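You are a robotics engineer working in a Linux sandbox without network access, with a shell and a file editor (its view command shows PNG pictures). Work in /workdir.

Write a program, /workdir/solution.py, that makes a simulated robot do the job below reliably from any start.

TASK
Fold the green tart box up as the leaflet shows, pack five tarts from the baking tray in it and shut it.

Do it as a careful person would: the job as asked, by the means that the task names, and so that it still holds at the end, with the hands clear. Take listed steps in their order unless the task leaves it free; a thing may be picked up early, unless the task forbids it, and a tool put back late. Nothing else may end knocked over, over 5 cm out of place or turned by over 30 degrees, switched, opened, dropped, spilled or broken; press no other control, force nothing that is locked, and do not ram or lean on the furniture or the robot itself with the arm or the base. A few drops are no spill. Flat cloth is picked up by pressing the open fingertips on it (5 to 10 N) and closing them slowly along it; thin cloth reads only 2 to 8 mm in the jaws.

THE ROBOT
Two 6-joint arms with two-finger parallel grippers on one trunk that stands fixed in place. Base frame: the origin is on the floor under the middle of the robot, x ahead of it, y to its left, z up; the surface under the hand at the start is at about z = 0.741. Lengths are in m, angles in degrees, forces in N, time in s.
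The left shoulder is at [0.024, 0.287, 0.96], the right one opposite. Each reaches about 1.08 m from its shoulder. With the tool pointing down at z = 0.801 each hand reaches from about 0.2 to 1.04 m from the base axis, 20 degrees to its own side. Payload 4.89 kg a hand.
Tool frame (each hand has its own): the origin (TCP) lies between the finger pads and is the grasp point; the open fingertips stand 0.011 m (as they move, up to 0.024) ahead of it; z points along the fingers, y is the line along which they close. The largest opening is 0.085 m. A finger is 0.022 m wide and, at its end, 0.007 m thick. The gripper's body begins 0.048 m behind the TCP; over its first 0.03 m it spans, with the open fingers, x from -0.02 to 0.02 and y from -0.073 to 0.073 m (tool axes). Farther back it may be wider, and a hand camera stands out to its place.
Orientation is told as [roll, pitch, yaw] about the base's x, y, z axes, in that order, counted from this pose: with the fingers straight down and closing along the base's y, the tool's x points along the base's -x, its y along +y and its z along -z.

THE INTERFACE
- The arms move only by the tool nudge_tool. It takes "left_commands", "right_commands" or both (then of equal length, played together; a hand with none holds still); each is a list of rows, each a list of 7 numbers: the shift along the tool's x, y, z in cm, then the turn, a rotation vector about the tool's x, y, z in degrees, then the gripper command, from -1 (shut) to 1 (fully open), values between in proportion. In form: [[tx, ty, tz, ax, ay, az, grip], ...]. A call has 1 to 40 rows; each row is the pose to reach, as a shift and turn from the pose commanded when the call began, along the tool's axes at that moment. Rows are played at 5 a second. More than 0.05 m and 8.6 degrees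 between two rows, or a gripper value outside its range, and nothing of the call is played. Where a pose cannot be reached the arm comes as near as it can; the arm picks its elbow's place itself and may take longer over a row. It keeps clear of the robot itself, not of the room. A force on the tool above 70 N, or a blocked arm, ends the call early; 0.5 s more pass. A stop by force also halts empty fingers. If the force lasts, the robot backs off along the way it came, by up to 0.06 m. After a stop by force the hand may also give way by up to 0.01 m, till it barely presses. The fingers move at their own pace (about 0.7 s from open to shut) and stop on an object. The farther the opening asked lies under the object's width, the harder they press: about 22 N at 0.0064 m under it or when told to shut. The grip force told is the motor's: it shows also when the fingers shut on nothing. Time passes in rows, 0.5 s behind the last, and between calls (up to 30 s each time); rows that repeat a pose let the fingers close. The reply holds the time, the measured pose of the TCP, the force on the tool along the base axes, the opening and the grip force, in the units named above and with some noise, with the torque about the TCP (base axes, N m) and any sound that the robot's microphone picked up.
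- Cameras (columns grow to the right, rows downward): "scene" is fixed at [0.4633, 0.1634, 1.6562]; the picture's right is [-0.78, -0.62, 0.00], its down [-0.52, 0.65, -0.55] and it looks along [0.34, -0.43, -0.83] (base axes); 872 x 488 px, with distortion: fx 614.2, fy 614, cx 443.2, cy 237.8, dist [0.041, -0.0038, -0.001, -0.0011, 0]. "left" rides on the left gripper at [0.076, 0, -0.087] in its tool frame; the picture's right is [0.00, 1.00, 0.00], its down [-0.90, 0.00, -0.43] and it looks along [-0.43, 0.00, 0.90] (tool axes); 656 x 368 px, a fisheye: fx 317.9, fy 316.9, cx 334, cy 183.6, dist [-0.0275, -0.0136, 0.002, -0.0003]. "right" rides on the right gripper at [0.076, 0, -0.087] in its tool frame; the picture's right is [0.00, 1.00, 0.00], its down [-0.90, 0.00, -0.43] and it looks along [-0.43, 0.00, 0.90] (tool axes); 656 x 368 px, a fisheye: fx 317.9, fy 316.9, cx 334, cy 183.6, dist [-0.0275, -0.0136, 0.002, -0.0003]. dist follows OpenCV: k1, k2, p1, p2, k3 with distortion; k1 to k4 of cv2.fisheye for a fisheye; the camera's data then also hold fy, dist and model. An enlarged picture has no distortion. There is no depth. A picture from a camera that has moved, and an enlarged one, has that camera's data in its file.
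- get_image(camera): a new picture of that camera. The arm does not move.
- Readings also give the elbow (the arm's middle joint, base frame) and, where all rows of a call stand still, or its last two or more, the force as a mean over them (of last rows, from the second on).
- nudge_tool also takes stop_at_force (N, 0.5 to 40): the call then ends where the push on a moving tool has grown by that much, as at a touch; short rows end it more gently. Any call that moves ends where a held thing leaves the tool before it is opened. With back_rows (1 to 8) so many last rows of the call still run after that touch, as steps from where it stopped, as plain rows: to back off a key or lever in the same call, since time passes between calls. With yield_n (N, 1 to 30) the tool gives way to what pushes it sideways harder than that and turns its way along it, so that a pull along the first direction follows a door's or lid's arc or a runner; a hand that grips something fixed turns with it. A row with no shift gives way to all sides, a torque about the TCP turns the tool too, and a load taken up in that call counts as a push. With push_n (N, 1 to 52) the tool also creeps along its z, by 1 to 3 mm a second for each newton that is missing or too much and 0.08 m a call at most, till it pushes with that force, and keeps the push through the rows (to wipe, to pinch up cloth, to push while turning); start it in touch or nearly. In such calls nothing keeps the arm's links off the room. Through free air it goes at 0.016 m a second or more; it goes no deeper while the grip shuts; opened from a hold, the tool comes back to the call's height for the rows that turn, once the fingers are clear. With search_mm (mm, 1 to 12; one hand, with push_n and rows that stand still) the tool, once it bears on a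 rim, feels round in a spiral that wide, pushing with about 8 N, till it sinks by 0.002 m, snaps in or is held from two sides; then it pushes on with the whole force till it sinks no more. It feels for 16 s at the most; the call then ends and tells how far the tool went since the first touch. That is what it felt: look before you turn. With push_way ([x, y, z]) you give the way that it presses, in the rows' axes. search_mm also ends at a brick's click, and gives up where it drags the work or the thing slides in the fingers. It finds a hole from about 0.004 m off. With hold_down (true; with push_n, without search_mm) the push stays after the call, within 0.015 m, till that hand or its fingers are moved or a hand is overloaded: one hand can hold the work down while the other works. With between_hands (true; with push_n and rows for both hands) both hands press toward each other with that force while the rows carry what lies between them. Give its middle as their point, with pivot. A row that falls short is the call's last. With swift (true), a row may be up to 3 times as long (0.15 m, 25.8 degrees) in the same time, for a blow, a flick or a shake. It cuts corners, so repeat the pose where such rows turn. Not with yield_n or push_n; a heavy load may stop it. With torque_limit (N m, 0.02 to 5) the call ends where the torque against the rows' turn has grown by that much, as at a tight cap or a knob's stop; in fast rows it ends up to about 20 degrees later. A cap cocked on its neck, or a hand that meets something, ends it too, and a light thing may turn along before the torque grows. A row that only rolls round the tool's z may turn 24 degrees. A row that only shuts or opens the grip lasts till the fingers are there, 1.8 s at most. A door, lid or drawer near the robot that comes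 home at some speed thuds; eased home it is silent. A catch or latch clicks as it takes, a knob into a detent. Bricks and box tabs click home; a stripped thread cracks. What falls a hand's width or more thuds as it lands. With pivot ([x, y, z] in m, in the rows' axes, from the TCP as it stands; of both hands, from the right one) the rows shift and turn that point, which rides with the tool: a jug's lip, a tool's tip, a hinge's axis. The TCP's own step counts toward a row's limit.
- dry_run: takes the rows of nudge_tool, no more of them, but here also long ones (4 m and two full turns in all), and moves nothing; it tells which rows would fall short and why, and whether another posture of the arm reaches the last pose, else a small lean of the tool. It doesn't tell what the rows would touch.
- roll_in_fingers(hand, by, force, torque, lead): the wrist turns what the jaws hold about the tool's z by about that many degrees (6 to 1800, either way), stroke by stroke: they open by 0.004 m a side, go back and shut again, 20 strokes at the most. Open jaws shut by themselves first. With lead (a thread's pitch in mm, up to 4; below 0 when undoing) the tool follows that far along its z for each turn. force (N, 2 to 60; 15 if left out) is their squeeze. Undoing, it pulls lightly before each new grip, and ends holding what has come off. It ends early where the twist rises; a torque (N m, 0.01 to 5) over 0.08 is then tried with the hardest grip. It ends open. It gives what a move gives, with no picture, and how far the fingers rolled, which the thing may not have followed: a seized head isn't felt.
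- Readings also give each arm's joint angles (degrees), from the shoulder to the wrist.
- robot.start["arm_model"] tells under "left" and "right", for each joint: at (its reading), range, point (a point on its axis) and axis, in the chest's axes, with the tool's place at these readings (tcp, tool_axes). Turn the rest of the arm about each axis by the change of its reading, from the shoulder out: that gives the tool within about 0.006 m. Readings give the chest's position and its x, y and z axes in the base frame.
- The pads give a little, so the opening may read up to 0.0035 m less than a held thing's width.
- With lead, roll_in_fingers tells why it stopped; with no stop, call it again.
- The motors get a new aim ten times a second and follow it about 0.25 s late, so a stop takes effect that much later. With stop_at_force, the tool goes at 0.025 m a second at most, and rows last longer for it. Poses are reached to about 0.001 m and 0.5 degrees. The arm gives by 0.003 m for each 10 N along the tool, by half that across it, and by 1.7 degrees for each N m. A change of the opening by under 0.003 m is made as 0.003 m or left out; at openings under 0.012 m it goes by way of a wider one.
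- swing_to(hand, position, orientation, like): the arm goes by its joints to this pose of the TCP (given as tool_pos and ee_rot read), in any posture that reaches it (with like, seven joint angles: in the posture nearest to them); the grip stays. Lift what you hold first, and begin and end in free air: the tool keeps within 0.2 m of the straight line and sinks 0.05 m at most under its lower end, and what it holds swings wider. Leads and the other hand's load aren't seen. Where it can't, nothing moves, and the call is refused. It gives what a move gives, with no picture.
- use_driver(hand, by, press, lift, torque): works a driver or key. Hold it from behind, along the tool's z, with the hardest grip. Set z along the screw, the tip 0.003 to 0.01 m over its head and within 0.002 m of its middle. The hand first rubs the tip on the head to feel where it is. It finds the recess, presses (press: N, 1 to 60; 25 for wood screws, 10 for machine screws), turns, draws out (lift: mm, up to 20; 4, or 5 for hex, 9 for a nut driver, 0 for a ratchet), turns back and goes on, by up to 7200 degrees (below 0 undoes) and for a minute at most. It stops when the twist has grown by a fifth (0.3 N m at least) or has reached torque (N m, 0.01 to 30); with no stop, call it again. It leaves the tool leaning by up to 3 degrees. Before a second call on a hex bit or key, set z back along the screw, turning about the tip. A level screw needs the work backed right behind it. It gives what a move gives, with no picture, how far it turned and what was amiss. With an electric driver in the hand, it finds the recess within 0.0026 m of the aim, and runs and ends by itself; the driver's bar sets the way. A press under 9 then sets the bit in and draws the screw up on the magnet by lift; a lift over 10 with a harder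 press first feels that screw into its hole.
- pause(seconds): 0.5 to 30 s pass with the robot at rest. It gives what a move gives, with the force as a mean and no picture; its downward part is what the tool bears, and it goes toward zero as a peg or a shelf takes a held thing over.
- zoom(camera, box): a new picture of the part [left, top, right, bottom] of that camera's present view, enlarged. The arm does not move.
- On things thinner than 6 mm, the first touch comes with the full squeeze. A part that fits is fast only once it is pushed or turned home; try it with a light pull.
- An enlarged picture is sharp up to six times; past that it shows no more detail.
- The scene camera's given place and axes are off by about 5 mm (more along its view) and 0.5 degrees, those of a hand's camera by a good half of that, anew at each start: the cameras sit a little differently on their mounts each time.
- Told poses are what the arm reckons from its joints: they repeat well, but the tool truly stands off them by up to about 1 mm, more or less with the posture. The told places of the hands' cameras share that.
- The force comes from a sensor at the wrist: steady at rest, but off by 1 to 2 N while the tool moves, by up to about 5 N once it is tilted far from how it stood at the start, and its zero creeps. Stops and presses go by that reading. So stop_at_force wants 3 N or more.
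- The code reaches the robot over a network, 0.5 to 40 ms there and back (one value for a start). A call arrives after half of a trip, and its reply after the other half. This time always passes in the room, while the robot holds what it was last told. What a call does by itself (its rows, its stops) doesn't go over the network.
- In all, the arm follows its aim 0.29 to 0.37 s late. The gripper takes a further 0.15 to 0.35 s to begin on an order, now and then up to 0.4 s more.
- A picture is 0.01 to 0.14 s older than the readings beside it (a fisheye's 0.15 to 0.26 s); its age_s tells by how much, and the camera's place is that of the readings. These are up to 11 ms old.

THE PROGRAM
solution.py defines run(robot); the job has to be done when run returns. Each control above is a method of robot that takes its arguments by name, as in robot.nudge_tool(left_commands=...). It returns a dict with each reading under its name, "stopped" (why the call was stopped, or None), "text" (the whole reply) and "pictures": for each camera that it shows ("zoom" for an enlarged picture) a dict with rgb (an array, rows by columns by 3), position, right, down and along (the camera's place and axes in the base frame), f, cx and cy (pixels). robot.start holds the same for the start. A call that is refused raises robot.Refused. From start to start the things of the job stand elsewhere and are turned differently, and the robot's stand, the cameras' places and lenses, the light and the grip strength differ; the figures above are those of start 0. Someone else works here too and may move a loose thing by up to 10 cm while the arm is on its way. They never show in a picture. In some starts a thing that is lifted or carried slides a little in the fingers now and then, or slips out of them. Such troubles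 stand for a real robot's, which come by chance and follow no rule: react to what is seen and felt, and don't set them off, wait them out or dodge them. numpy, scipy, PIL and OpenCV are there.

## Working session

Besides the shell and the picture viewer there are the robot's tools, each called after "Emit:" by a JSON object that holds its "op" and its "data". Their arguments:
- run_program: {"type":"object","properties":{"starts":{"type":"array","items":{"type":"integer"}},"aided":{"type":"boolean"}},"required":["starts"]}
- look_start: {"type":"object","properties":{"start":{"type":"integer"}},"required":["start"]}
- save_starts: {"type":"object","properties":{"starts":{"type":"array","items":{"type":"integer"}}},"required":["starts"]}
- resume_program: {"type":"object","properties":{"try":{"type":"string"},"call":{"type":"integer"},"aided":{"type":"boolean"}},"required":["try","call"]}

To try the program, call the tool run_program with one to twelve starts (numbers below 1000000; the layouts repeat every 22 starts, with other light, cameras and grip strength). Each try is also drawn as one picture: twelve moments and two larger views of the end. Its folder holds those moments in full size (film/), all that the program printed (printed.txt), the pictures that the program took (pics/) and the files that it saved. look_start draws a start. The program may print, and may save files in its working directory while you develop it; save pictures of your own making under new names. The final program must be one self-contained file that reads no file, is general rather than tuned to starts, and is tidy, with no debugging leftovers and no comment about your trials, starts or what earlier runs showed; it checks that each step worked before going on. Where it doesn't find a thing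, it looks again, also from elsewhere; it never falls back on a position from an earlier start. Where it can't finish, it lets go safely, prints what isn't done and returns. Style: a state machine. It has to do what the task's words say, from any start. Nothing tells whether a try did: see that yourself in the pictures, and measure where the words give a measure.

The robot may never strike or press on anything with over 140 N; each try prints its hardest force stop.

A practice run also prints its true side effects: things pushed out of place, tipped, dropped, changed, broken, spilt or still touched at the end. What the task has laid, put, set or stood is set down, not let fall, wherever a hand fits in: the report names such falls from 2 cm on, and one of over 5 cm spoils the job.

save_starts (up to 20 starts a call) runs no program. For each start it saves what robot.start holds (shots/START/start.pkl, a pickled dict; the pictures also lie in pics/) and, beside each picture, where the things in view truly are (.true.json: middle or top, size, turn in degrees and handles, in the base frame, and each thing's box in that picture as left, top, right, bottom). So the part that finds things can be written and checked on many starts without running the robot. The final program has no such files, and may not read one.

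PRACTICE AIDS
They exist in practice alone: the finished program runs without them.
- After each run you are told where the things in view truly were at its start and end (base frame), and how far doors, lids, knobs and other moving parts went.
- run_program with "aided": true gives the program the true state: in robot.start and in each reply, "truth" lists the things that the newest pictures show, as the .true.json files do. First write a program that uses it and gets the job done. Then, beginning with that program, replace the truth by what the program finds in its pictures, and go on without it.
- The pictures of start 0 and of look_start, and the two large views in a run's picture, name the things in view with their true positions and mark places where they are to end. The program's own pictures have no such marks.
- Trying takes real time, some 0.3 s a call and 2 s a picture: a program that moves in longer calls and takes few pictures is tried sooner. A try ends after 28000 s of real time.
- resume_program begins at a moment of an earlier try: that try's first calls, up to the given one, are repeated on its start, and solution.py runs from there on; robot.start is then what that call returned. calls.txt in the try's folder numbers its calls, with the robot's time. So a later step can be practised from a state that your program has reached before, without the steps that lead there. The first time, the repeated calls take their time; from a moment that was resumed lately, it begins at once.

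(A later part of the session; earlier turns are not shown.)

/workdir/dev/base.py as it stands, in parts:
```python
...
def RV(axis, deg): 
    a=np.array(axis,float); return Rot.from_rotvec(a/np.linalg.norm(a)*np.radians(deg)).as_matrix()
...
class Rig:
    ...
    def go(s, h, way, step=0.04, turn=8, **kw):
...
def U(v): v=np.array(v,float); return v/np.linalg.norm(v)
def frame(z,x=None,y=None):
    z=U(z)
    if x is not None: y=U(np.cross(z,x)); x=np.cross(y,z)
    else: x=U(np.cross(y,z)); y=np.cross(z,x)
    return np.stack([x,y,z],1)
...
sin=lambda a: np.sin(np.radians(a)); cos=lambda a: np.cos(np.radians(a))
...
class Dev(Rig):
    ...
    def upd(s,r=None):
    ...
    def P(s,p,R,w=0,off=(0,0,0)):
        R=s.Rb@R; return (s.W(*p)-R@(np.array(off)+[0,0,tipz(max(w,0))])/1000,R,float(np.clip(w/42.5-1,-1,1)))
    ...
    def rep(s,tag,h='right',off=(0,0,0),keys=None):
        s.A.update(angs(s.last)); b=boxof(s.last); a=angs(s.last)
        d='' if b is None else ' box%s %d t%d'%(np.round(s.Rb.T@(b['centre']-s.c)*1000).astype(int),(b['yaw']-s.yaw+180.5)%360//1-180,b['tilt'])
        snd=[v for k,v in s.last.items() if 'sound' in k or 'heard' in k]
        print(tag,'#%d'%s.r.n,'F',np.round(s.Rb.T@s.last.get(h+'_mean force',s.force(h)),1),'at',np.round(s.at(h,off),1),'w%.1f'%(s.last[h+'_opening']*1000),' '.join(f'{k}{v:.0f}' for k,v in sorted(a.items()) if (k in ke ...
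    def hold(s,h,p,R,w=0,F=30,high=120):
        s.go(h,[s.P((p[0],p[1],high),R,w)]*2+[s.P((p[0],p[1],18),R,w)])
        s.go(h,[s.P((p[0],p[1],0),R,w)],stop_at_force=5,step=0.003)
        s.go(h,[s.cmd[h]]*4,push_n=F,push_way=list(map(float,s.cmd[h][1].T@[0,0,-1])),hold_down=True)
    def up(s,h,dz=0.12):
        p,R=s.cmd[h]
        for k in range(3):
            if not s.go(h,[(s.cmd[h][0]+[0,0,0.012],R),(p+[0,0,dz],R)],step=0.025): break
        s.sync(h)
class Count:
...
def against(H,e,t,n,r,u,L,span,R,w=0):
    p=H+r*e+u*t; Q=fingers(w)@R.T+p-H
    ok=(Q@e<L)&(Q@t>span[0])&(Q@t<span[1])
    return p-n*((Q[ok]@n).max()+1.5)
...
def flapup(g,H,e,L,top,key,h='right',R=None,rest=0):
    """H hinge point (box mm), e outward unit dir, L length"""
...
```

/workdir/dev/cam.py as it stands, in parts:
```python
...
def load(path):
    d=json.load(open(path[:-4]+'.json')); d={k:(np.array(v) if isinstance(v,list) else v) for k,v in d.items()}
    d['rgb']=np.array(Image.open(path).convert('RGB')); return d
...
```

Emit:
{"op": "resume_program", "data": {"try": "031_start8", "call": 92, "aided": true}}

```text
start 8: the program crashed; ended at 254 s after 12 calls; force stops 0; side effects: tart box is still touched; tart box inner is still touched; picture: runs/032_start8/film.png
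truly, at the start (base frame, m): green tart box middle [0.799, -0.149, 0.742], turned 170.0 degrees; tart middle [0.803, 0.127, 0.756], turned 40.0 degrees; green tart box inside top [0.799, -0.151, 0.744], turned 170.0 degrees; tart middle [0.811, 0.23, 0.756], turned -170.0 degrees; tart middle [0.755, 0.184, 0.756], turned 140.0 degrees; tart middle [0.859, 0.173, 0.756], turned 90.0 degrees; tart middle [0.707, 0.242, 0.756], turned -120.0 degrees; green tart box right back ear middle [0.669, -0.246, 0.742], turned to 0.0 degrees (shut 90.0, open 0.0); green tart box right side middle [0.688, -0.131, 0.742], turned to 0.0 degrees (shut 90.0, open 0.0); green tart box right lid wing middle [0.66, -0.362, 0.742], turned to 0.0 degrees (shut 90.0, open 0.0); green tart box right front ear middle [0.708, -0.015, 0.742], turned to -0.0 degrees (shut 90.0, open 0.0); baking tray middle [0.783, 0.207, 0.746], turned 40.0 degrees; green tart box back wall middle [0.78, -0.265, 0.742], turned to -0.0 degrees (shut 90.0, open 0.0); green tart box lid middle [0.761, -0.375, 0.742], turned to 0.0 degrees (shut 90.0, open 0.0); green tart box front wall middle [0.819, -0.034, 0.742], turned to -0.0 degrees (shut 90.0, open 0.0)
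truly, at the end (base frame, m): green tart box middle [0.75, -0.196, 0.742], turned 177.0 degrees; green tart box inside top [0.75, -0.197, 0.744], turned 177.0 degrees; tart middle [0.811, 0.23, 0.756], turned -170.0 degrees; tart middle [0.755, 0.184, 0.756], turned 140.0 degrees; tart middle [0.859, 0.173, 0.756], turned 90.0 degrees; green tart box inner wall middle [0.754, -0.116, 0.77], turned to 89.1 degrees (shut 90.0, open 0.0); green tart box wall top middle [0.755, -0.107, 0.794], turned to 79.0 degrees (shut 90.0, open 0.0); green tart box front wall middle [0.755, -0.104, 0.768], turned to 88.8 degrees (shut 90.0, open 0.0); green tart box right front ear middle [0.698, -0.104, 0.768], turned to 89.5 degrees (shut 90.0, open 0.0); green tart box left front ear middle [0.812, -0.111, 0.768], turned to 89.5 degrees (shut 90.0, open 0.0); green tart box right back ear middle [0.687, -0.286, 0.768], turned to 79.7 degrees (shut 90.0, open 0.0); green tart box back wall middle [0.744, -0.313, 0.743], turned to 0.4 degrees (shut 90.0, open 0.0); green tart box left back ear middle [0.803, -0.293, 0.768], turned to 77.4 degrees (shut 90.0, open 0.0); green tart box right side middle [0.664, -0.191, 0.768], turned to 90.0 degrees (shut 90.0, open 0.0); green tart box left side middle [0.836, -0.2, 0.768], turned to 90.4 degrees (shut 90.0, open 0.0); green tart box lid middle [0.738, -0.425, 0.743], turned to -0.5 degrees (shut 90.0, open 0.0)
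truly, parts that move: green tart box right back ear turns from 90 (shut) to 0 (open) degrees: 0 at the start, 0 to 79.8 on the way, 79.7 at the end; green tart box right side turns from 90 (shut) to 0 (open) degrees: 0 at the start, 0 to 90 on the way, 90 at the end; green tart box right lid wing turns from 90 (shut) to 0 (open) degrees: 0 at the start, 0 to 0 on the way, 0 at the end; green tart box right front ear turns from 90 (shut) to 0 (open) degrees: -0 at the start, -0 to 90.1 on the way, 89.5 at the end; green tart box back wall turns from 90 (shut) to 0 (open) degrees: -0 at the start, -0 to 0.5 on the way, 0.4 at the end; green tart box lid turns from 90 (shut) to 0 (open) degrees: 0 at the start, -0.5 to 0 on the way, -0.5 at the end; green tart box front wall turns from 90 (shut) to 0 (open) degrees: -0 at the start, -0 to 90.6 on the way, 88.8 at the end; green tart box left back ear turns from 90 (shut) to 0 (open) degrees: 77.5 at the start, 77.4 to 77.5 on the way, 77.4 at the end
4 28.9  8.9] w44.0 FW90 IW59 LB78 LF90 RB80 RF90 RS90 WT98 box[0 0 0] 0 t0
iw #94 F [-2.3  2.6  2.4] at [  0.9 -68.5  14.7] w0.0 FW90 IW61 RS90 WT97 box[0 0 0] 0 t0
iw-72 #95 F [-0.9  6.5  0.7] at [  1.  -70.   14.7] w0.0 FW89 IW63 RS90 WT97 box[0 0 0] 0 t0
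iw-75 #96 F [-1.4 13.6  0.6] at [  1.  -70.4  14.7] w0.0 FW89 IW63 RS90 WT96 box[0 0 0] 0 t0
iw-78 #97 F [-2.6 19.  -1.4] at [  1.4 -71.3  15.9] w0.0 FW89 IW64 RS90 WT96 box[ 0 -1  0] 0 t0
iw-81 #98 F [-1.4 20.4 -1.5] at [  1.5 -73.6  17.7] w0.0 FW89 IW66 RS90 WT94 box[-1 -2  0] 0 t0
iw-84 #99 F [-0.6 18.6  3. ] at [  1.6 -77.2  20.8] w0.0 FW89 IW68 RS90 WT93 box[ 0 -4  0] 0 t0
iw-87 #100 F [-1.9 24.1  0.1] at [  1.6 -78.   20.6] w0.0 FW89 IW69 RS90 WT92 box[ 0 -5  0] 0 t0
iw-90 #101 F [-3.4 24.7  1.7] at [  1.6 -81.1  21.6] w0.0 FW89 IW80 RS90 WT85 box[ 0 -5  0] 0 t0
iw-93 #102 F [-3.1 26.1  1.9] at [  1.8 -82.9  21.6] w0.0 FW89 IW86 RS90 WT81 box[ 0 -6  0] 0 t0
iw-93 #103 F [-0.8 25.2  9.1] at [  2.  -83.4  21.9] w0.0 FW89 IW88 RS90 WT79 box[ 0 -6  0] 0 t0
SHORT clock: 253.7
left_tool_pos: [0.7513, -0.132, 0.786]
left_ee_rot: [0.4, 7.0, -93.4]
left_ft_force: [-1.3, -23.1, 16.2]
left_wrist_torque: [-0.32, 0.08, -0.02]
left_opening: 0.0
left_grasp_force: 25.7
left_joint angles: [31.6, 72.1, 0.0, 26.7, 95.8, 96.4, -61.6]
left_elbow: [0.4011, 0.2021, 1.091]
rig ... _grasp_force: 7.4
right_joint angles: [-8.2, 45.4, 0.0, 92.3, 134.3, 54.0, -97.3]
right_elbow: [0.3599, -0.4562, 1.2578]
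left joints allow a turn about the tool's z of: [110.0, -230.0]
chest position: [-0.0014, -0.0, 0.96]
chest axes: [[1.0, 0.0, 0.0016], [0.0, 1.0, -0.0001], [-0.0016, 0.0001, 1.0]]
Traceback (most recent call last):
  File "solution.py", line 180, in run
    g.go('left',[T(y,z,-8)]*2,step=0.004); g.rep('iw%d'%y,'left',(11,0,0),K)
    ~~~~^^^^^^^^^^^^^^^^^^^^^^^^^^^^^^^^^
  File "solution.py", line 32, in go
    if not s.last['stopped'] and 'push_n' not in kw and np.linalg.norm(s.meas(h)[0]-s.cmd[h][0])>0.012: print('SHORT',s.last['text'][:300],'...',s.last['text'][-300:]); raise RuntimeError('short')
                                                                                                                                                                         ^^^^^^^^^^^^^^^^^^^^^^^^^^^
RuntimeError: short
```

```bash
cd /workdir && head -1 runs/032_start8/printed.txt | cut -c1-100; sed -i 's/>0.012: print/>0.008+0.0006*np.linalg.norm(s.force(h)): print/' dev/base.py; cat > dev/e.py <<'EOF'
def run(robot):
    g=Dev(Count(robot,102),0.7418); K=('FW','WT','IW','RS','LS')
    w=0
    def T(y,z,t,c=-1): return g.P((0,y,z),frame([0,sin(t),-cos(t)],x=[0,-1,0]),w,(-11*c,0,0))
    g.rep('hold')
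    p,R=g.cmd['left']
    for d in (2,4,6,8,10,12,14):
        g.go('left',[(p+g.Rb@[0,-d/1000,0],R)]*2,step=0.004); g.rep('iw%d'%d,'left',(11,0,0),K)
        if 'click' in g.last['text']: print([l for l in g.last['text'].split('\n') if 'click' in l], g.last.keys()); break
    g.rep('hold')
    g.go('left',[T(-60,20,0),T(-50,50,0),T(-60,120,0)],step=0.01); g.rep('rel','left',(11,0,0),K)
EOF
sed -i 's/>0.008+0.0006/>0.02+0.0006/' dev/base.py; cat dev/base.py dev/e.py > solution.py
```

```text
hold #93 F [ 3.9 -0.4 41.4] at [ 1.4 28.9  8.9] w44.0 FW90 IW59 LB78 LF90 RB80 RF90 RS90 WT98 box[0 
```

Emit:
{"op": "resume_program", "data": {"try": "032_start8", "call": 102, "aided": true}}

```text
start 8: the program ran to its end; ended at 262 s after 8 calls; force stops 0; side effects: tart box is still touched; picture: runs/033_start8/film.png
truly, at the start (base frame, m): green tart box middle [0.799, -0.149, 0.742], turned 170.0 degrees; tart middle [0.803, 0.127, 0.756], turned 40.0 degrees; green tart box inside top [0.799, -0.151, 0.744], turned 170.0 degrees; tart middle [0.811, 0.23, 0.756], turned -170.0 degrees; tart middle [0.755, 0.184, 0.756], turned 140.0 degrees; tart middle [0.859, 0.173, 0.756], turned 90.0 degrees; tart middle [0.707, 0.242, 0.756], turned -120.0 degrees; green tart box right back ear middle [0.669, -0.246, 0.742], turned to 0.0 degrees (shut 90.0, open 0.0); green tart box right side middle [0.688, -0.131, 0.742], turned to 0.0 degrees (shut 90.0, open 0.0); green tart box right lid wing middle [0.66, -0.362, 0.742], turned to 0.0 degrees (shut 90.0, open 0.0); green tart box right front ear middle [0.708, -0.015, 0.742], turned to -0.0 degrees (shut 90.0, open 0.0); baking tray middle [0.783, 0.207, 0.746], turned 40.0 degrees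; green tart box back wall middle [0.78, -0.265, 0.742], turned to -0.0 degrees (shut 90.0, open 0.0); green tart box lid middle [0.761, -0.375, 0.742], turned to 0.0 degrees (shut 90.0, open 0.0); green tart box front wall middle [0.819, -0.034, 0.742], turned to -0.0 degrees (shut 90.0, open 0.0)
truly, at the end (base frame, m): green tart box middle [0.75, -0.193, 0.742], turned 177.0 degrees; green tart box inside top [0.75, -0.195, 0.744], turned 177.0 degrees; tart middle [0.755, 0.184, 0.756], turned 140.0 degrees; green tart box right back ear middle [0.687, -0.283, 0.768], turned to 79.7 degrees (shut 90.0, open 0.0); green tart box back wall middle [0.744, -0.31, 0.743], turned to 0.4 degrees (shut 90.0, open 0.0); green tart box left back ear middle [0.804, -0.29, 0.768], turned to 77.4 degrees (shut 90.0, open 0.0); green tart box right side middle [0.664, -0.189, 0.768], turned to 89.9 degrees (shut 90.0, open 0.0); green tart box wall top middle [0.755, -0.105, 0.794], turned to 78.1 degrees (shut 90.0, open 0.0); green tart box left side middle [0.836, -0.197, 0.768], turned to 90.3 degrees (shut 90.0, open 0.0); green tart box inner wall middle [0.754, -0.108, 0.77], turned to 100.9 degrees (shut 90.0, open 0.0); green tart box front wall middle [0.755, -0.101, 0.768], turned to 89.6 degrees (shut 90.0, open 0.0); green tart box lid middle [0.739, -0.422, 0.743], turned to -0.4 degrees (shut 90.0, open 0.0); green tart box left lid wing middle [0.841, -0.43, 0.743], turned to 0.0 degrees (shut 90.0, open 0.0); green tart box lid flap middle [0.734, -0.529, 0.743], turned to 0.0 degrees (shut 90.0, open 0.0); baking tray middle [0.783, 0.207, 0.746], turned 40.0 degrees; leaflet middle [1.126, -0.297, 0.874], turned -77.0 degrees
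truly, parts that move: green tart box right back ear turns from 90 (shut) to 0 (open) degrees: 0 at the start, 0 to 79.8 on the way, 79.7 at the end; green tart box right side turns from 90 (shut) to 0 (open) degrees: 0 at the start, 0 to 90 on the way, 89.9 at the end; green tart box right lid wing turns from 90 (shut) to 0 (open) degrees: 0 at the start, 0 to 0 on the way, 0 at the end; green tart box right front ear turns from 90 (shut) to 0 (open) degrees: -0 at the start, -0 to -0 on the way, -0 at the end; green tart box back wall turns from 90 (shut) to 0 (open) degrees: -0 at the start, -0 to 0.5 on the way, 0.4 at the end; green tart box lid turns from 90 (shut) to 0 (open) degrees: 0 at the start, -0.6 to 0 on the way, -0.4 at the end; green tart box front wall turns from 90 (shut) to 0 (open) degrees: -0 at the start, -0 to 90.4 on the way, 89.6 at the end; green tart box inner wall turns from 90 (shut) to 0 (open) degrees: 58.4 at the start, 58.4 to 109.2 on the way, 100.9 at the end
hold #102 F [ 3.2 -8.9 43.2] at [ 1.6 31.1  8.7] w44.0 FW89 IW86 LB77 LS90 RB80 RS90 WT81 box[0 0 0] 0 t0
iw2 #103 F [-1.6 26.7  2.7] at [  2.2 -79.1  21.8] w0.0 FW89 IW94 LS90 RS90 WT76 box[0 0 0] 0 t0
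iw4 #104 F [-0.6 28.   3.5] at [  2.2 -80.3  21.8] w0.0 FW89 IW97 LS90 RS90 WT74 box[ 0 -1  0] 0 t0
iw6 #105 F [-1.4 27.2  2.9] at [  2.2 -82.4  21.9] w0.0 FW89 IW104 LS90 RS90 WT70 box[ 0 -1  0] 0 t0
iw8 #106 F [-1.7 24.8  2.2] at [  2.4 -86.   21.9] w0.0 FW90 IW109 LS90 RS90 WT71 box[ 0 -2  0] 0 t0
iw10 #107 F [-2.5 28.3  2.4] at [  2.5 -86.2  21.8] w0.0 FW90 IW108 LS90 RS90 WT72 box[ 0 -2  0] 0 t0
iw12 #108 F [-3.3 32.1  0.3] at [  2.6 -86.8  21.6] w0.0 FW90 IW107 LS90 RS90 WT73 box[ 0 -3  0] 0 t0
iw14 #109 F [-3.1 34.3 -0.2] at [  2.8 -87.7  21.6] w0.0 FW90 IW107 LS90 RS90 WT74 box[ 0 -4  0] 0 t0
hold #109 F [  3.1 -16.5  43.2] at [ 1.6 28.   9. ] w43.3 FW90 IW107 LB77 LS90 RB80 RS90 WT74 box[ 0 -4  0] 0 t0
rel #110 F [-0.6 -0.2 -0.2] at [ -2.6 -68.9 117.2] w0.0 FW90 IW101 LS90 RS90 WT78 box[ 0 -3  0] 0 t0
```

```bash
cd /workdir
cat > dev/e.py <<'EOF'
def run(robot):
    g=Dev(Count(robot,110),0.7418); K=('FW','WT','IW','RS','LS')
    R=frame([-0.2,0.3,-1],x=[0,-1,0])
    g.go('left',[g.P((0,-88,120),R),g.P((0,-88,65),R)])
    g.go('left',[g.P((0,-88,45),R)],stop_at_force=5,step=0.002); g.rep('touch','left',keys=K)
    for F in (15,30,45):
        g.go('left',[g.cmd['left']]*15,push_n=F,push_way=list(map(float,g.cmd['left'][1].T@[0,0,-1])),hold_down=True); g.rep('press','left',keys=K)
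        print([l for l in g.last['text'].split('\n') if not l.startswith(('left','right','chest','clock'))])
    g.up('left',0.08); g.rep('rel','left',keys=K)
    g.up('right',0.1); g.go('right',[g.P((100,330,150),V)]); g.upd()
    RL=frame([0,sin(45),-cos(45)],x=[0,1,0])
    g.go('left',[g.P((0,-50,150),VX),g.P((0,0,150),RL)])
    g.hold('left',(-30,175),RL,50,F=40); g.upd()
    flapup(g,(81.7,265),(1,0),42.3,150,'RW')
    g.go('right',[g.P((100,330,150),V),g.P((-100,330,150),V)]); g.up('left',0.04)
    g.hold('left',(30,175),RL,50,F=40,high=40); g.upd()
    flapup(g,(-81.7,265),(-1,0),42.3,150,'LW')
    g.go('right',[g.P((0,360,120),VX)])
    flapup(g,(0,315.6),(0,1),42.5,175,'FL')
    g.rep('end')
EOF
cat dev/base.py dev/e.py > solution.py
```

```text
(no output)
```

Emit:
{"op": "resume_program", "data": {"try": "033_start8", "call": 110, "aided": true}}

```text
start 8: the program crashed; ended at 279 s after 6 calls; force stops 0; side effects: tart box is still touched; picture: runs/034_start8/film.png
truly, at the start (base frame, m): green tart box middle [0.799, -0.149, 0.742], turned 170.0 degrees; tart middle [0.803, 0.127, 0.756], turned 40.0 degrees; green tart box inside top [0.799, -0.151, 0.744], turned 170.0 degrees; tart middle [0.811, 0.23, 0.756], turned -170.0 degrees; tart middle [0.755, 0.184, 0.756], turned 140.0 degrees; tart middle [0.859, 0.173, 0.756], turned 90.0 degrees; tart middle [0.707, 0.242, 0.756], turned -120.0 degrees; green tart box right back ear middle [0.669, -0.246, 0.742], turned to 0.0 degrees (shut 90.0, open 0.0); green tart box right side middle [0.688, -0.131, 0.742], turned to 0.0 degrees (shut 90.0, open 0.0); green tart box right lid wing middle [0.66, -0.362, 0.742], turned to 0.0 degrees (shut 90.0, open 0.0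); green tart box right front ear middle [0.708, -0.015, 0.742], turned to -0.0 degrees (shut 90.0, open 0.0); baking tray middle [0.783, 0.207, 0.746], turned 40.0 degrees; green tart box back wall middle [0.78, -0.265, 0.742], turned to -0.0 degrees (shut 90.0, open 0.0); green tart box lid middle [0.761, -0.375, 0.742], turned to 0.0 degrees (shut 90.0, open 0.0); green tart box front wall middle [0.819, -0.034, 0.742], turned to -0.0 degrees (shut 90.0, open 0.0)
truly, at the end (base frame, m): green tart box middle [0.751, -0.194, 0.742], turned 177.0 degrees; tart middle [0.803, 0.127, 0.756], turned 40.0 degrees; green tart box inside top [0.751, -0.196, 0.744], turned 177.0 degrees; tart middle [0.811, 0.23, 0.756], turned -170.0 degrees; tart middle [0.859, 0.173, 0.756], turned 90.0 degrees; tart middle [0.707, 0.242, 0.756], turned -120.0 degrees; green tart box right back ear middle [0.688, -0.285, 0.768], turned to 79.7 degrees (shut 90.0, open 0.0); green tart box back wall middle [0.745, -0.312, 0.743], turned to 0.4 degrees (shut 90.0, open 0.0); green tart box wall top middle [0.755, -0.106, 0.794], turned to 81.0 degrees (shut 90.0, open 0.0); green tart box left back ear middle [0.804, -0.292, 0.768], turned to 77.4 degrees (shut 90.0, open 0.0); green tart box right side middle [0.664, -0.19, 0.768], turned to 89.9 degrees (shut 90.0, open 0.0); green tart box left side middle [0.837, -0.199, 0.768], turned to 90.3 degrees (shut 90.0, open 0.0); green tart box inner wall middle [0.755, -0.11, 0.769], turned to 98.1 degrees (shut 90.0, open 0.0); green tart box front wall middle [0.755, -0.103, 0.768], turned to 89.5 degrees (shut 90.0, open 0.0); green tart box lid middle [0.739, -0.423, 0.743], turned to -0.4 degrees (shut 90.0, open 0.0); green tart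 box right lid wing middle [0.637, -0.422, 0.743], turned to 0.0 degrees (shut 90.0, open 0.0)
truly, parts that move: green tart box right back ear turns from 90 (shut) to 0 (open) degrees: 0 at the start, 0 to 79.7 on the way, 79.7 at the end; green tart box right side turns from 90 (shut) to 0 (open) degrees: 0 at the start, 0 to 90 on the way, 89.9 at the end; green tart box right lid wing turns from 90 (shut) to 0 (open) degrees: 0 at the start, 0 to 0 on the way, 0 at the end; green tart box right front ear turns from 90 (shut) to 0 (open) degrees: -0 at the start, -0 to -0 on the way, -0 at the end; green tart box back wall turns from 90 (shut) to 0 (open) degrees: -0 at the start, -0 to 0.5 on the way, 0.4 at the end; green tart box lid turns from 90 (shut) to 0 (open) degrees: 0 at the start, -0.6 to 0 on the way, -0.4 at the end; green tart box front wall turns from 90 (shut) to 0 (open) degrees: -0 at the start, -0 to 90.5 on the way, 89.5 at the end; green tart box inner wall turns from 90 (shut) to 0 (open) degrees: 86.1 at the start, 86.1 to 109.2 on the way, 98.1 at the end
touch #112 F [-0.1  0.6  0.7] at [  0.2 -87.6  53.8] w0.0 FW90 IW100 LS90 RS90 WT79 box[0 1 0] 0 t0
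press #113 F [ 3.5 -1.1 14.1] at [  0.1 -87.3  53.1] w0.0 FW90 IW98 LS90 RS90 WT81 box[0 1 0] 0 t0 click, click
['heard: click, click']
press #114 F [ 7.8 -0.9 28.6] at [ -0.1 -86.6  53. ] w0.0 FW90 IW98 LS90 RS90 WT81 box[0 1 0] 0 t0
[]
press #115 F [ 9.4 -1.1 43.7] at [ -0.1 -85.9  52.6] w0.0 FW90 IW98 LS90 RS90 WT81 box[-1  1  0] 0 t0
[]
SHORT clock: 279.1
left_tool_pos: [0.7516, -0.0999, 0.8706]
left_ee_rot: [11.7, -16.4, -96.1]
left_ft_force: [-0.1, -0.7, -0.5]
left_wrist_torque: [0.08, -0.04, 0.0]
left_opening: 0.0
left_grasp_force: 28.5
left_joint angles: [24.8, 50.2, 0.0, 64.4, 131.2, 78.7, -67.9]
left_elbow: [0.3539, 0.277, 1.2319]
 ... asp_force: 8.8
right_joint angles: [-8.2, 45.4, 0.0, 92.5, 134.7, 53.9, -97.4]
right_elbow: [0.3601, -0.4561, 1.2589]
left joints allow a turn about the tool's z of: [100.0, -240.0]
chest position: [-0.001, 0.0005, 0.9598]
chest axes: [[1.0, 0.0, 0.0012], [0.0, 1.0, -0.0006], [-0.0012, 0.0006, 1.0]]
Traceback (most recent call last):
  File "solution.py", line 181, in run
    g.up('left',0.08); g.rep('rel','left',keys=K)
    ~~~~^^^^^^^^^^^^^
  File "solution.py", line 112, in up
    if not s.go(h,[(s.cmd[h][0]+[0,0,0.012],R),(p+[0,0,dz],R)],step=0.025): break
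           ~~~~^^^^^^^^^^^^^^^^^^^^^^^^^^^^^^^^^^^^^^^^^^^^^^^^^^^^^^^^^^^
  File "solution.py", line 32, in go
    if not s.last['stopped'] and 'push_n' not in kw and np.linalg.norm(s.meas(h)[0]-s.cmd[h][0])>0.02+0.0006*np.linalg.norm(s.force(h)): print('SHORT',s.last['text'][:300],'...',s.last['text'][-300:]); raise RuntimeError('short')
                                                                                                                                                                                                          ^^^^^^^^^^^^^^^^^^^^^^^^^^^
RuntimeError: short
```

```bash
cd /workdir
python3 - <<'EOF'
s=open('/workdir/dev/base.py').read()
s=s.replace(">0.02+0.0006",">0.03+0.0006")
open('/workdir/dev/base.py','w').write(s)
s=open('/workdir/dev/e.py').read()
i=s.index("    R=frame([-0.2"); j=s.index("    g.up('right',0.1)")
s=(s[:i]+s[j:]).replace('robot,110','robot,116')
open('/workdir/dev/e.py','w').write(s)
EOF
cat dev/base.py dev/e.py > solution.py
```

```text
(no output)
```

Emit:
{"op": "resume_program", "data": {"try": "034_start8", "call": 116, "aided": true}}

```text
start 8: the program crashed; ended at 291 s after 4 calls; force stops 0; side effects: none; picture: runs/035_start8/film.png
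truly, at the start (base frame, m): green tart box middle [0.799, -0.149, 0.742], turned 170.0 degrees; tart middle [0.803, 0.127, 0.756], turned 40.0 degrees; green tart box inside top [0.799, -0.151, 0.744], turned 170.0 degrees; tart middle [0.811, 0.23, 0.756], turned -170.0 degrees; tart middle [0.755, 0.184, 0.756], turned 140.0 degrees; tart middle [0.859, 0.173, 0.756], turned 90.0 degrees; tart middle [0.707, 0.242, 0.756], turned -120.0 degrees; green tart box right back ear middle [0.669, -0.246, 0.742], turned to 0.0 degrees (shut 90.0, open 0.0); green tart box right side middle [0.688, -0.131, 0.742], turned to 0.0 degrees (shut 90.0, open 0.0); green tart box right lid wing middle [0.66, -0.362, 0.742], turned to 0.0 degrees (shut 90.0, open 0.0); green tart box right front ear middle [0.708, -0.015, 0.742], turned to -0.0 degrees (shut 90.0, open 0.0); baking tray middle [0.783, 0.207, 0.746], turned 40.0 degrees; green tart box back wall middle [0.78, -0.265, 0.742], turned to -0.0 degrees (shut 90.0, open 0.0); green tart box lid middle [0.761, -0.375, 0.742], turned to 0.0 degrees (shut 90.0, open 0.0); green tart box front wall middle [0.819, -0.034, 0.742], turned to -0.0 degrees (shut 90.0, open 0.0)
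truly, at the end (base frame, m): green tart box middle [0.749, -0.198, 0.743], turned 177.0 degrees; green tart box inside top [0.749, -0.2, 0.744], turned 177.0 degrees; tart middle [0.707, 0.242, 0.756], turned -120.0 degrees; green tart box left back ear middle [0.803, -0.295, 0.768], turned to 77.4 degrees (shut 90.0, open 0.0); green tart box back wall middle [0.743, -0.315, 0.743], turned to 0.0 degrees (shut 90.0, open 0.0); green tart box right back ear middle [0.686, -0.288, 0.768], turned to 79.7 degrees (shut 90.0, open 0.0); green tart box lid middle [0.738, -0.427, 0.743], turned to -0.1 degrees (shut 90.0, open 0.0); green tart box left side middle [0.836, -0.202, 0.768], turned to 90.3 degrees (shut 90.0, open 0.0); green tart box left lid wing middle [0.84, -0.435, 0.743], turned to 0.0 degrees (shut 90.0, open 0.0); green tart box right lid wing middle [0.636, -0.425, 0.743], turned to 0.0 degrees (shut 90.0, open 0.0); green tart box lid flap middle [0.732, -0.534, 0.743], turned to 0.0 degrees (shut 90.0, open 0.0); green tart box right side middle [0.663, -0.194, 0.768], turned to 89.9 degrees (shut 90.0, open 0.0); green tart box wall top middle [0.754, -0.109, 0.794], turned to 81.0 degrees (shut 90.0, open 0.0); green tart box inner wall middle [0.754, -0.113, 0.769], turned to 98.1 degrees (shut 90.0, open 0.0); green tart box front wall middle [0.754, -0.106, 0.768], turned to 89.5 degrees (shut 90.0, open 0.0); leaflet middle [1.126, -0.297, 0.874], turned -77.0 degrees
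truly, parts that move: green tart box right back ear turns from 90 (shut) to 0 (open) degrees: 0 at the start, 0 to 79.7 on the way, 79.7 at the end; green tart box right side turns from 90 (shut) to 0 (open) degrees: 0 at the start, 0 to 89.9 on the way, 89.9 at the end; green tart box right lid wing turns from 90 (shut) to 0 (open) degrees: 0 at the start, 0 to 0 on the way, 0 at the end; green tart box right front ear turns from 90 (shut) to 0 (open) degrees: -0 at the start, -0 to -0 on the way, -0 at the end; green tart box back wall turns from 90 (shut) to 0 (open) degrees: -0 at the start, -0 to 0.4 on the way, 0 at the end; green tart box lid turns from 90 (shut) to 0 (open) degrees: 0 at the start, -0.4 to 0 on the way, -0.1 at the end; green tart box front wall turns from 90 (shut) to 0 (open) degrees: -0 at the start, -0 to 90.5 on the way, 89.5 at the end; green tart box left back ear turns from 90 (shut) to 0 (open) degrees: 77.4 at the start, 77.4 to 77.4 on the way, 77.4 at the end
SHORT clock: 291.5
left_tool_pos: [0.7676, -0.3226, 0.8813]
left_ee_rot: [-0.1, 44.7, 87.4]
left_ft_force: [-0.6, -0.7, -1.0]
left_wrist_torque: [-0.03, -0.07, 0.06]
left_opening: 0.0496
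left_grasp_force: 0.0
left_joint angles: [30.3, 84.9, 0.0, 3.2, 112.9, 51.5, 126.5]
left_elbow: [0.4219, 0.201, 0.998]
 ... 0.0
right_grasp_force: 28.4
right_joint angles: [-23.1, 18.3, 0.0, 103.3, 121.5, 89.9, -110.3]
right_elbow: [0.1861, -0.4661, 1.363]
left joints allow a turn about the tool's z of: [300.0, -40.0]
chest position: [-0.0001, -0.0001, 0.96]
chest axes: [[1.0, 0.0, 0.0], [0.0, 1.0, 0.0], [0.0, 0.0, 1.0]]
Traceback (most recent call last):
  File "solution.py", line 178, in run
    g.hold('left',(-30,175),RL,50,F=40); g.upd()
    ~~~~~~^^^^^^^^^^^^^^^^^^^^^^^^^^^^^
  File "solution.py", line 106, in hold
    s.go(h,[s.P((p[0],p[1],high),R,w)]*2+[s.P((p[0],p[1],18),R,w)])
    ~~~~^^^^^^^^^^^^^^^^^^^^^^^^^^^^^^^^^^^^^^^^^^^^^^^^^^^^^^^^^^^
  File "solution.py", line 32, in go
    if not s.last['stopped'] and 'push_n' not in kw and np.linalg.norm(s.meas(h)[0]-s.cmd[h][0])>0.03+0.0006*np.linalg.norm(s.force(h)): print('SHORT',s.last['text'][:300],'...',s.last['text'][-300:]); raise RuntimeError('short')
                                                                                                                                                                                                          ^^^^^^^^^^^^^^^^^^^^^^^^^^^
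RuntimeError: short
```

```bash
cd /workdir && python3 - <<'EOF'
import pickle,numpy as np
np.set_printoptions(precision=4,suppress=True,linewidth=200)
for n in (8,):
    s=pickle.load(open(f'shots/{n}/start.pkl','rb'))
    for h in ('left','right'):
        m=s['arm_model'][h]
        print(h,[k for k in m])
        for k,v in m.items():
            if k=='joints':
                for j in v: print('  ',j)
            else: print(k,v)
import json,glob
for n in range(20):
    s=pickle.load(open(f'shots/{n}/start.pkl','rb'))
    T={}
    tarts=set()
    for f in glob.glob(f'shots/{n}/pics/*.true.json'):
        d=json.load(open(f)); d=d if isinstance(d,list) else d.get('things',d)
        for t in d:
            if t['name']=='tart': tarts.add(tuple(t['centre'][:2]))
            T[t['name']]=t
    g=lambda k:(T[k]['centre'][:2],T[k].get('yaw')) if k in T else None
    print(n,np.round(s['chest position'],3),'box',g('green tart box'),'tray',g('baking tray'),'leaf',g('leaflet'),[ (k,T[k]['centre'][:2]) for k in T if 'mug' in k])
EOF
```

```text
left ['at', 'range', 'point', 'axis', 'slides', 'tcp', 'tool_axes']
at [-12.14, 0.85, 0.0, 108.8, 109.65, 89.98, -12.09]
range [[-170.0, 170.0], [-95.0, 112.0], [0.0, 0.0], [2.0, 164.0], [-66.0, 273.0], [-170.0, 170.0], [-175.0, 175.0]]
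point [[0.06, 0.42, 0.0], [0.089, 0.2851, 0.0], [0.089, 0.2851, 0.0], [0.0676, 0.4145, 0.425], [0.4286, 0.4921, 0.2931], [0.4553, 0.3679, 0.2931], [0.553, 0.3889, 0.1931]]
axis [[0.0, 0.0, -1.0], [-0.2102, 0.9776, 0.0], [0.0, 0.0, 0.0], [-0.2102, 0.9776, 0.0], [0.2102, -0.9776, 0.0], [0.9776, 0.2102, -0.0001], [0.0, 0.0004, 1.0]]
slides [False, False, False, False, False, False, False]
tcp [0.553, 0.3889, 0.0511]
tool_axes [[-1.0, -0.0008, 0.0], [-0.0008, 1.0, -0.0004], [0.0, -0.0004, -1.0]]
right ['at', 'range', 'point', 'axis', 'slides', 'tcp', 'tool_axes']
at [12.77, 4.75, 0.0, 99.69, 104.54, 89.83, 12.76]
range [[-170.0, 170.0], [-95.0, 112.0], [0.0, 0.0], [2.0, 164.0], [-66.0, 273.0], [-170.0, 170.0], [-175.0, 175.0]]
point [[0.06, -0.42, 0.0], [0.0295, -0.2854, 0.0], [0.0295, -0.2854, 0.0], [0.0928, -0.4054, 0.4235], [0.463, -0.3215, 0.3258], [0.4349, -0.1976, 0.3258], [0.5326, -0.1752, 0.2259]]
axis [[0.0, 0.0, 1.0], [-0.2211, 0.9753, 0.0], [0.0, 0.0, 0.0], [-0.2211, 0.9753, 0.0], [0.2211, -0.9753, 0.0], [-0.9753, -0.2211, -0.0017], [0.001, 0.0032, -1.0]]
slides [False, False, False, False, False, False, False]
tcp [0.5327, -0.1747, 0.0839]
tool_axes [[-1.0, -0.0003, -0.001], [-0.0003, 1.0, 0.0032], [0.001, 0.0032, -1.0]]
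0 [ 0.   -0.    0.96] box ([0.733, -0.329], -160.0) tray None leaf None []
1 [0.   0.   0.96] box ([0.714, -0.224], 167.0) tray None leaf None []
2 [-0.    0.    0.96] box ([0.695, -0.361], 176.0) tray None leaf None []
3 [-0.   -0.    0.96] box ([0.748, -0.212], -170.0) tray None leaf None []
4 [0.   0.   0.96] box ([0.766, -0.144], -173.0) tray ([0.775, 0.198], -38.0) leaf None []
5 [-0.    0.    0.96] box ([0.722, -0.215], 175.0) tray None leaf None []
6 [-0.   -0.    0.96] box ([0.759, -0.252], 153.0) tray ([0.772, 0.174], -59.0) leaf None []
7 [ 0.   -0.    0.96] box ([0.816, -0.181], -167.0) tray ([0.721, 0.108], 108.0) leaf None []
8 [-0.    0.    0.96] box ([0.799, -0.149], 170.0) tray ([0.783, 0.207], 40.0) leaf None []
9 [-0.    0.    0.96] box ([0.749, -0.299], 169.0) tray None leaf None []
10 [-0.    0.    0.96] box ([0.824, -0.223], 166.0) tray ([0.766, 0.094], 83.0) leaf None []
11 [ 0.   -0.    0.96] box ([0.826, -0.027], 175.0) tray ([0.761, 0.308], 122.0) leaf None []
12 [ 0.   -0.    0.96] box ([0.835, -0.159], 166.0) tray None leaf None []
13 [ 0.   -0.    0.96] box ([0.805, -0.259], 176.0) tray ([0.842, 0.104], 20.0) leaf None []
14 [-0.   -0.    0.96] box ([0.829, -0.179], 137.0) tray None leaf None []
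15 [-0.   -0.    0.96] box ([0.717, -0.23], -167.0) tray None leaf None []
16 [ 0.   -0.    0.96] box ([0.74, -0.173], 143.0) tray None leaf None []
17 [-0.    0.    0.96] box ([0.712, -0.378], -155.0) tray None leaf None []
18 [0.   0.   0.96] box ([0.701, -0.292], 157.0) tray ([0.794, 0.136], -40.0) leaf None []
19 [-0.   -0.    0.96] box ([0.722, -0.211], 163.0) tray None leaf None []
```

```bash
cd /workdir
cat >> dev/base.py <<'EOF'
def reach(h,p,R):
    sg=1 if h=='left' else -1; d=p-0.242*R[:,2]-[0.06,0.42*sg,0.96]
    az=np.arctan2(d[1],d[0])+sg*np.arcsin(0.134/np.hypot(d[0],d[1])); u=np.array([np.cos(az),np.sin(az),0]); n=np.array([-u[1],u[0],0])
    d=d-0.1*U(np.cross(R[:,2],n)); return 0.817-np.hypot(d@u,d[2])
EOF
cat > dev/e.py <<'EOF'
def run(robot):
    g=Dev(Count(robot,116),0.7418); K=('BW','LID','FL','RW','LW')
    g.up('right',0.1); g.go('right',[g.P((0,200,250),VX)]); g.upd()
    l=np.array([0,cos(30),sin(30)]); O=np.array([0,-93,0]); RR=frame(-l,x=[1,0,0]); n=np.array([0,-sin(30),cos(30)])
    g.go('right',[g.P(O+500*l,RR,60)])
    RG=frame([-sin(20),0,-cos(20)],x=[1,0,0])
    def G(p,w,z=25):
        Q=RV([1,0,0],p); return g.P(O+Q@([0,-88.2,z]-O),Q@RG,w)
    g.go('left',[G(0,40,100),G(0,40),G(0,0),G(0,0)]); g.rep('grip','left',keys=K)
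    g.go('left',[G(p,0) for p in range(0,31,3)]); g.rep('pitch','left',keys=K)
    g.r.get_image(camera='right')
    g.go('right',[g.P(O+393*l-5*n,RR,60),g.P(O+393*l,RR,0),g.P(O+393*l,RR,0)],step=0.02); g.rep('rgrip',keys=K)
    g.go('left',[G(30,40),G(30,40),G(30,40,120)]); g.rep('lrel','left',keys=K)
    def LID(p,a,dz=0):
        Q=RV([1,0,0],p); H=O+Q@([0,91.5,1.5]-O); d=np.array([0,cos(a),sin(a)]); return g.P(H+208.5*d+[0,0,dz],frame(-d,x=[1,0,0]),0)
    g.go('right',[LID(30-a,30+a,2) for a in range(0,31,5)]+[LID(0,a,2) for a in range(60,91,5)]+[LID(0,90,2)]); g.rep('up',keys=K)
    g.go('right',[g.cmd['right']]*10,push_n=12,hold_down=True); g.rep('press',keys=K); g.upd()
    g.r.get_image(camera='right')
    sx=1
    R=frame([-sx*0.58,0.58,-0.57],x=[0,0,1]); H=np.array([sx*81.7,91.5,0]); out=np.array([sx,0,0]); inw=np.array([0,-1,0]); up=np.array([0,0,1])
    def T(a,d=0): return g.P(against(H,cos(a)*out+sin(a)*inw,up,-sin(a)*out+cos(a)*inw,27,150,42.3,(100,200),R)-d*R[:,2],R)
    g.go('left',[T(-15,150),T(-15,60),T(-15)])
    for a0,a1 in ((-10,20),(20,45),(45,90),(90,135),(135,165)):
        g.go('left',[T(a) for a in np.linspace(a0,a1,7)]+[T(a1)]*(25 if a1>150 else 1)); g.rep('wing%d'%a1,'left',keys=K)
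    g.go('left',[T(a) for a in np.linspace(165,70,10)]+[T(70,150)]); g.rep('rel','left',keys=K)
    g.r.get_image(camera='right')
EOF
cat dev/base.py dev/e.py > solution.py
```

```text
(no output)
```

Emit:
{"op": "resume_program", "data": {"try": "034_start8", "call": 116, "aided": true}}

```text
start 8: the program ran to its end; ended at 331 s after 19 calls; force stops 0; side effects: tart box lid is still touched; tart box flap is still touched; picture: runs/036_start8/film.png
truly, at the start (base frame, m): green tart box middle [0.799, -0.149, 0.742], turned 170.0 degrees; tart middle [0.803, 0.127, 0.756], turned 40.0 degrees; green tart box inside top [0.799, -0.151, 0.744], turned 170.0 degrees; tart middle [0.811, 0.23, 0.756], turned -170.0 degrees; tart middle [0.755, 0.184, 0.756], turned 140.0 degrees; tart middle [0.859, 0.173, 0.756], turned 90.0 degrees; tart middle [0.707, 0.242, 0.756], turned -120.0 degrees; green tart box right back ear middle [0.669, -0.246, 0.742], turned to 0.0 degrees (shut 90.0, open 0.0); green tart box right side middle [0.688, -0.131, 0.742], turned to 0.0 degrees (shut 90.0, open 0.0); green tart box right lid wing middle [0.66, -0.362, 0.742], turned to 0.0 degrees (shut 90.0, open 0.0); green tart box right front ear middle [0.708, -0.015, 0.742], turned to -0.0 degrees (shut 90.0, open 0.0); baking tray middle [0.783, 0.207, 0.746], turned 40.0 degrees; green tart box back wall middle [0.78, -0.265, 0.742], turned to -0.0 degrees (shut 90.0, open 0.0); green tart box lid middle [0.761, -0.375, 0.742], turned to 0.0 degrees (shut 90.0, open 0.0); green tart box front wall middle [0.819, -0.034, 0.742], turned to -0.0 degrees (shut 90.0, open 0.0)
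truly, at the end (base frame, m): green tart box middle [0.756, -0.147, 0.743], turned 177.0 degrees; tart middle [0.803, 0.127, 0.756], turned 40.0 degrees; green tart box inside top [0.756, -0.148, 0.744], turned 177.0 degrees; tart middle [0.811, 0.23, 0.756], turned -170.0 degrees; tart middle [0.755, 0.184, 0.756], turned 140.0 degrees; tart middle [0.859, 0.173, 0.756], turned 90.0 degrees; tart middle [0.707, 0.242, 0.756], turned -120.0 degrees; green tart box lid flap middle [0.749, -0.289, 0.937], turned to 0.2 degrees (shut 90.0, open 0.0); green tart box lid middle [0.749, -0.289, 0.829], turned to 90.1 degrees (shut 90.0, open 0.0); green tart box right lid wing middle [0.647, -0.286, 0.832], turned to -3.9 degrees (shut 90.0, open 0.0); green tart box left lid wing middle [0.851, -0.294, 0.833], turned to 0.0 degrees (shut 90.0, open 0.0); green tart box right back ear middle [0.693, -0.237, 0.768], turned to 79.6 degrees (shut 90.0, open 0.0); green tart box left back ear middle [0.81, -0.244, 0.768], turned to 77.5 degrees (shut 90.0, open 0.0); green tart box back wall middle [0.75, -0.264, 0.742], turned to -0.1 degrees (shut 90.0, open 0.0); green tart box right side middle [0.669, -0.143, 0.768], turned to 89.9 degrees (shut 90.0, open 0.0); green tart box left side middle [0.842, -0.151, 0.768], turned to 90.0 degrees (shut 90.0, open 0.0)
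truly, parts that move: green tart box right back ear turns from 90 (shut) to 0 (open) degrees: 0 at the start, 0 to 79.7 on the way, 79.6 at the end; green tart box right side turns from 90 (shut) to 0 (open) degrees: 0 at the start, 0 to 89.9 on the way, 89.9 at the end; green tart box right lid wing turns from 90 (shut) to 0 (open) degrees: 0 at the start, -16.9 to 0 on the way, -3.9 at the end; green tart box right front ear turns from 90 (shut) to 0 (open) degrees: -0 at the start, -0 to 89.6 on the way, 89.6 at the end; green tart box back wall turns from 90 (shut) to 0 (open) degrees: -0 at the start, -2.7 to 0.4 on the way, -0.1 at the end; green tart box lid turns from 90 (shut) to 0 (open) degrees: 0 at the start, -1.4 to 90.1 on the way, 90.1 at the end; green tart box front wall turns from 90 (shut) to 0 (open) degrees: -0 at the start, -0 to 89.8 on the way, 89.5 at the end; green tart box wall top turns from 90 (shut) to 0 (open) degrees: 81 at the start, 81 to 81.4 on the way, 81.3 at the end
grip #120 F [-0.8 -0.1  0.2] at [ -1.2 -88.4  24.1] w9.7 BW0 FL0 LID-0 RW0 box[-1  0  1] 0 t0
pitch #121 F [ 0.1  0.6 -0.7] at [  -0.7 -101.5   22.6] w9.7 BW-3 FL0 LID-1 RW0 box[  0 -13  45] 0 t29
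rgrip #123 F [ 1.7 -0.3  0.7] at [ -0.2 246.5 195.8] w2.8 FL-0 LID0 LW0 RW0 box[  0 -13  46] 1 t29
lrel #124 F [ 0.5  0.6 -0.7] at [  -1.2 -148.6  105.3] w40.5 BW0 FL-0 LID0 LW0 RW0 box[ -1 -12  46] 0 t30
up #125 F [ 0.1  0.5 -0.1] at [ -0.4  91.2 212.6] w2.8 FL1 LID68 LW0 RW0 box[ -3 -47  18] 0 t11
press #126 F [-0.2  0.2  0.4] at [ -1.1  91.2 165.2] w2.8 FL1 LID82 LW0 RW0 box[ -4 -51   1] 0 t0
wing20 #129 F [ 0.2  0.9 -1.5] at [113.8 105.5 149. ] w0.0 BW-0 FL0 LID90 LW0 RW-4 box[0 0 1] 1 t0
wing45 #130 F [ 0.3  1.2 -1.3] at [108.9  82.5 149.2] w0.0 BW-0 FL0 LID90 LW0 RW-4 box[0 0 1] 1 t0
wing90 #131 F [ 0.3  1.  -1.4] at [ 91.4  64.9 148.8] w0.0 BW-0 FL0 LID90 LW0 RW-4 box[0 0 1] 1 t0
wing135 #132 F [ 0.3  0.9 -1.1] at [ 67.   67.1 148.7] w0.0 BW-0 FL0 LID90 LW0 RW-4 box[0 0 1] 0 t0
wing165 #133 F [ 0.1  0.9 -1.4] at [ 57.   75.  149.4] w0.0 BW-0 FL0 LID90 LW0 RW-4 box[0 0 1] 0 t0
rel #134 F [-0.1  1.3 -1.4] at [188.5 -16.2 235. ] w0.0 BW-0 FL0 LID90 LW0 RW-4 box[0 0 1] 0 t0
```

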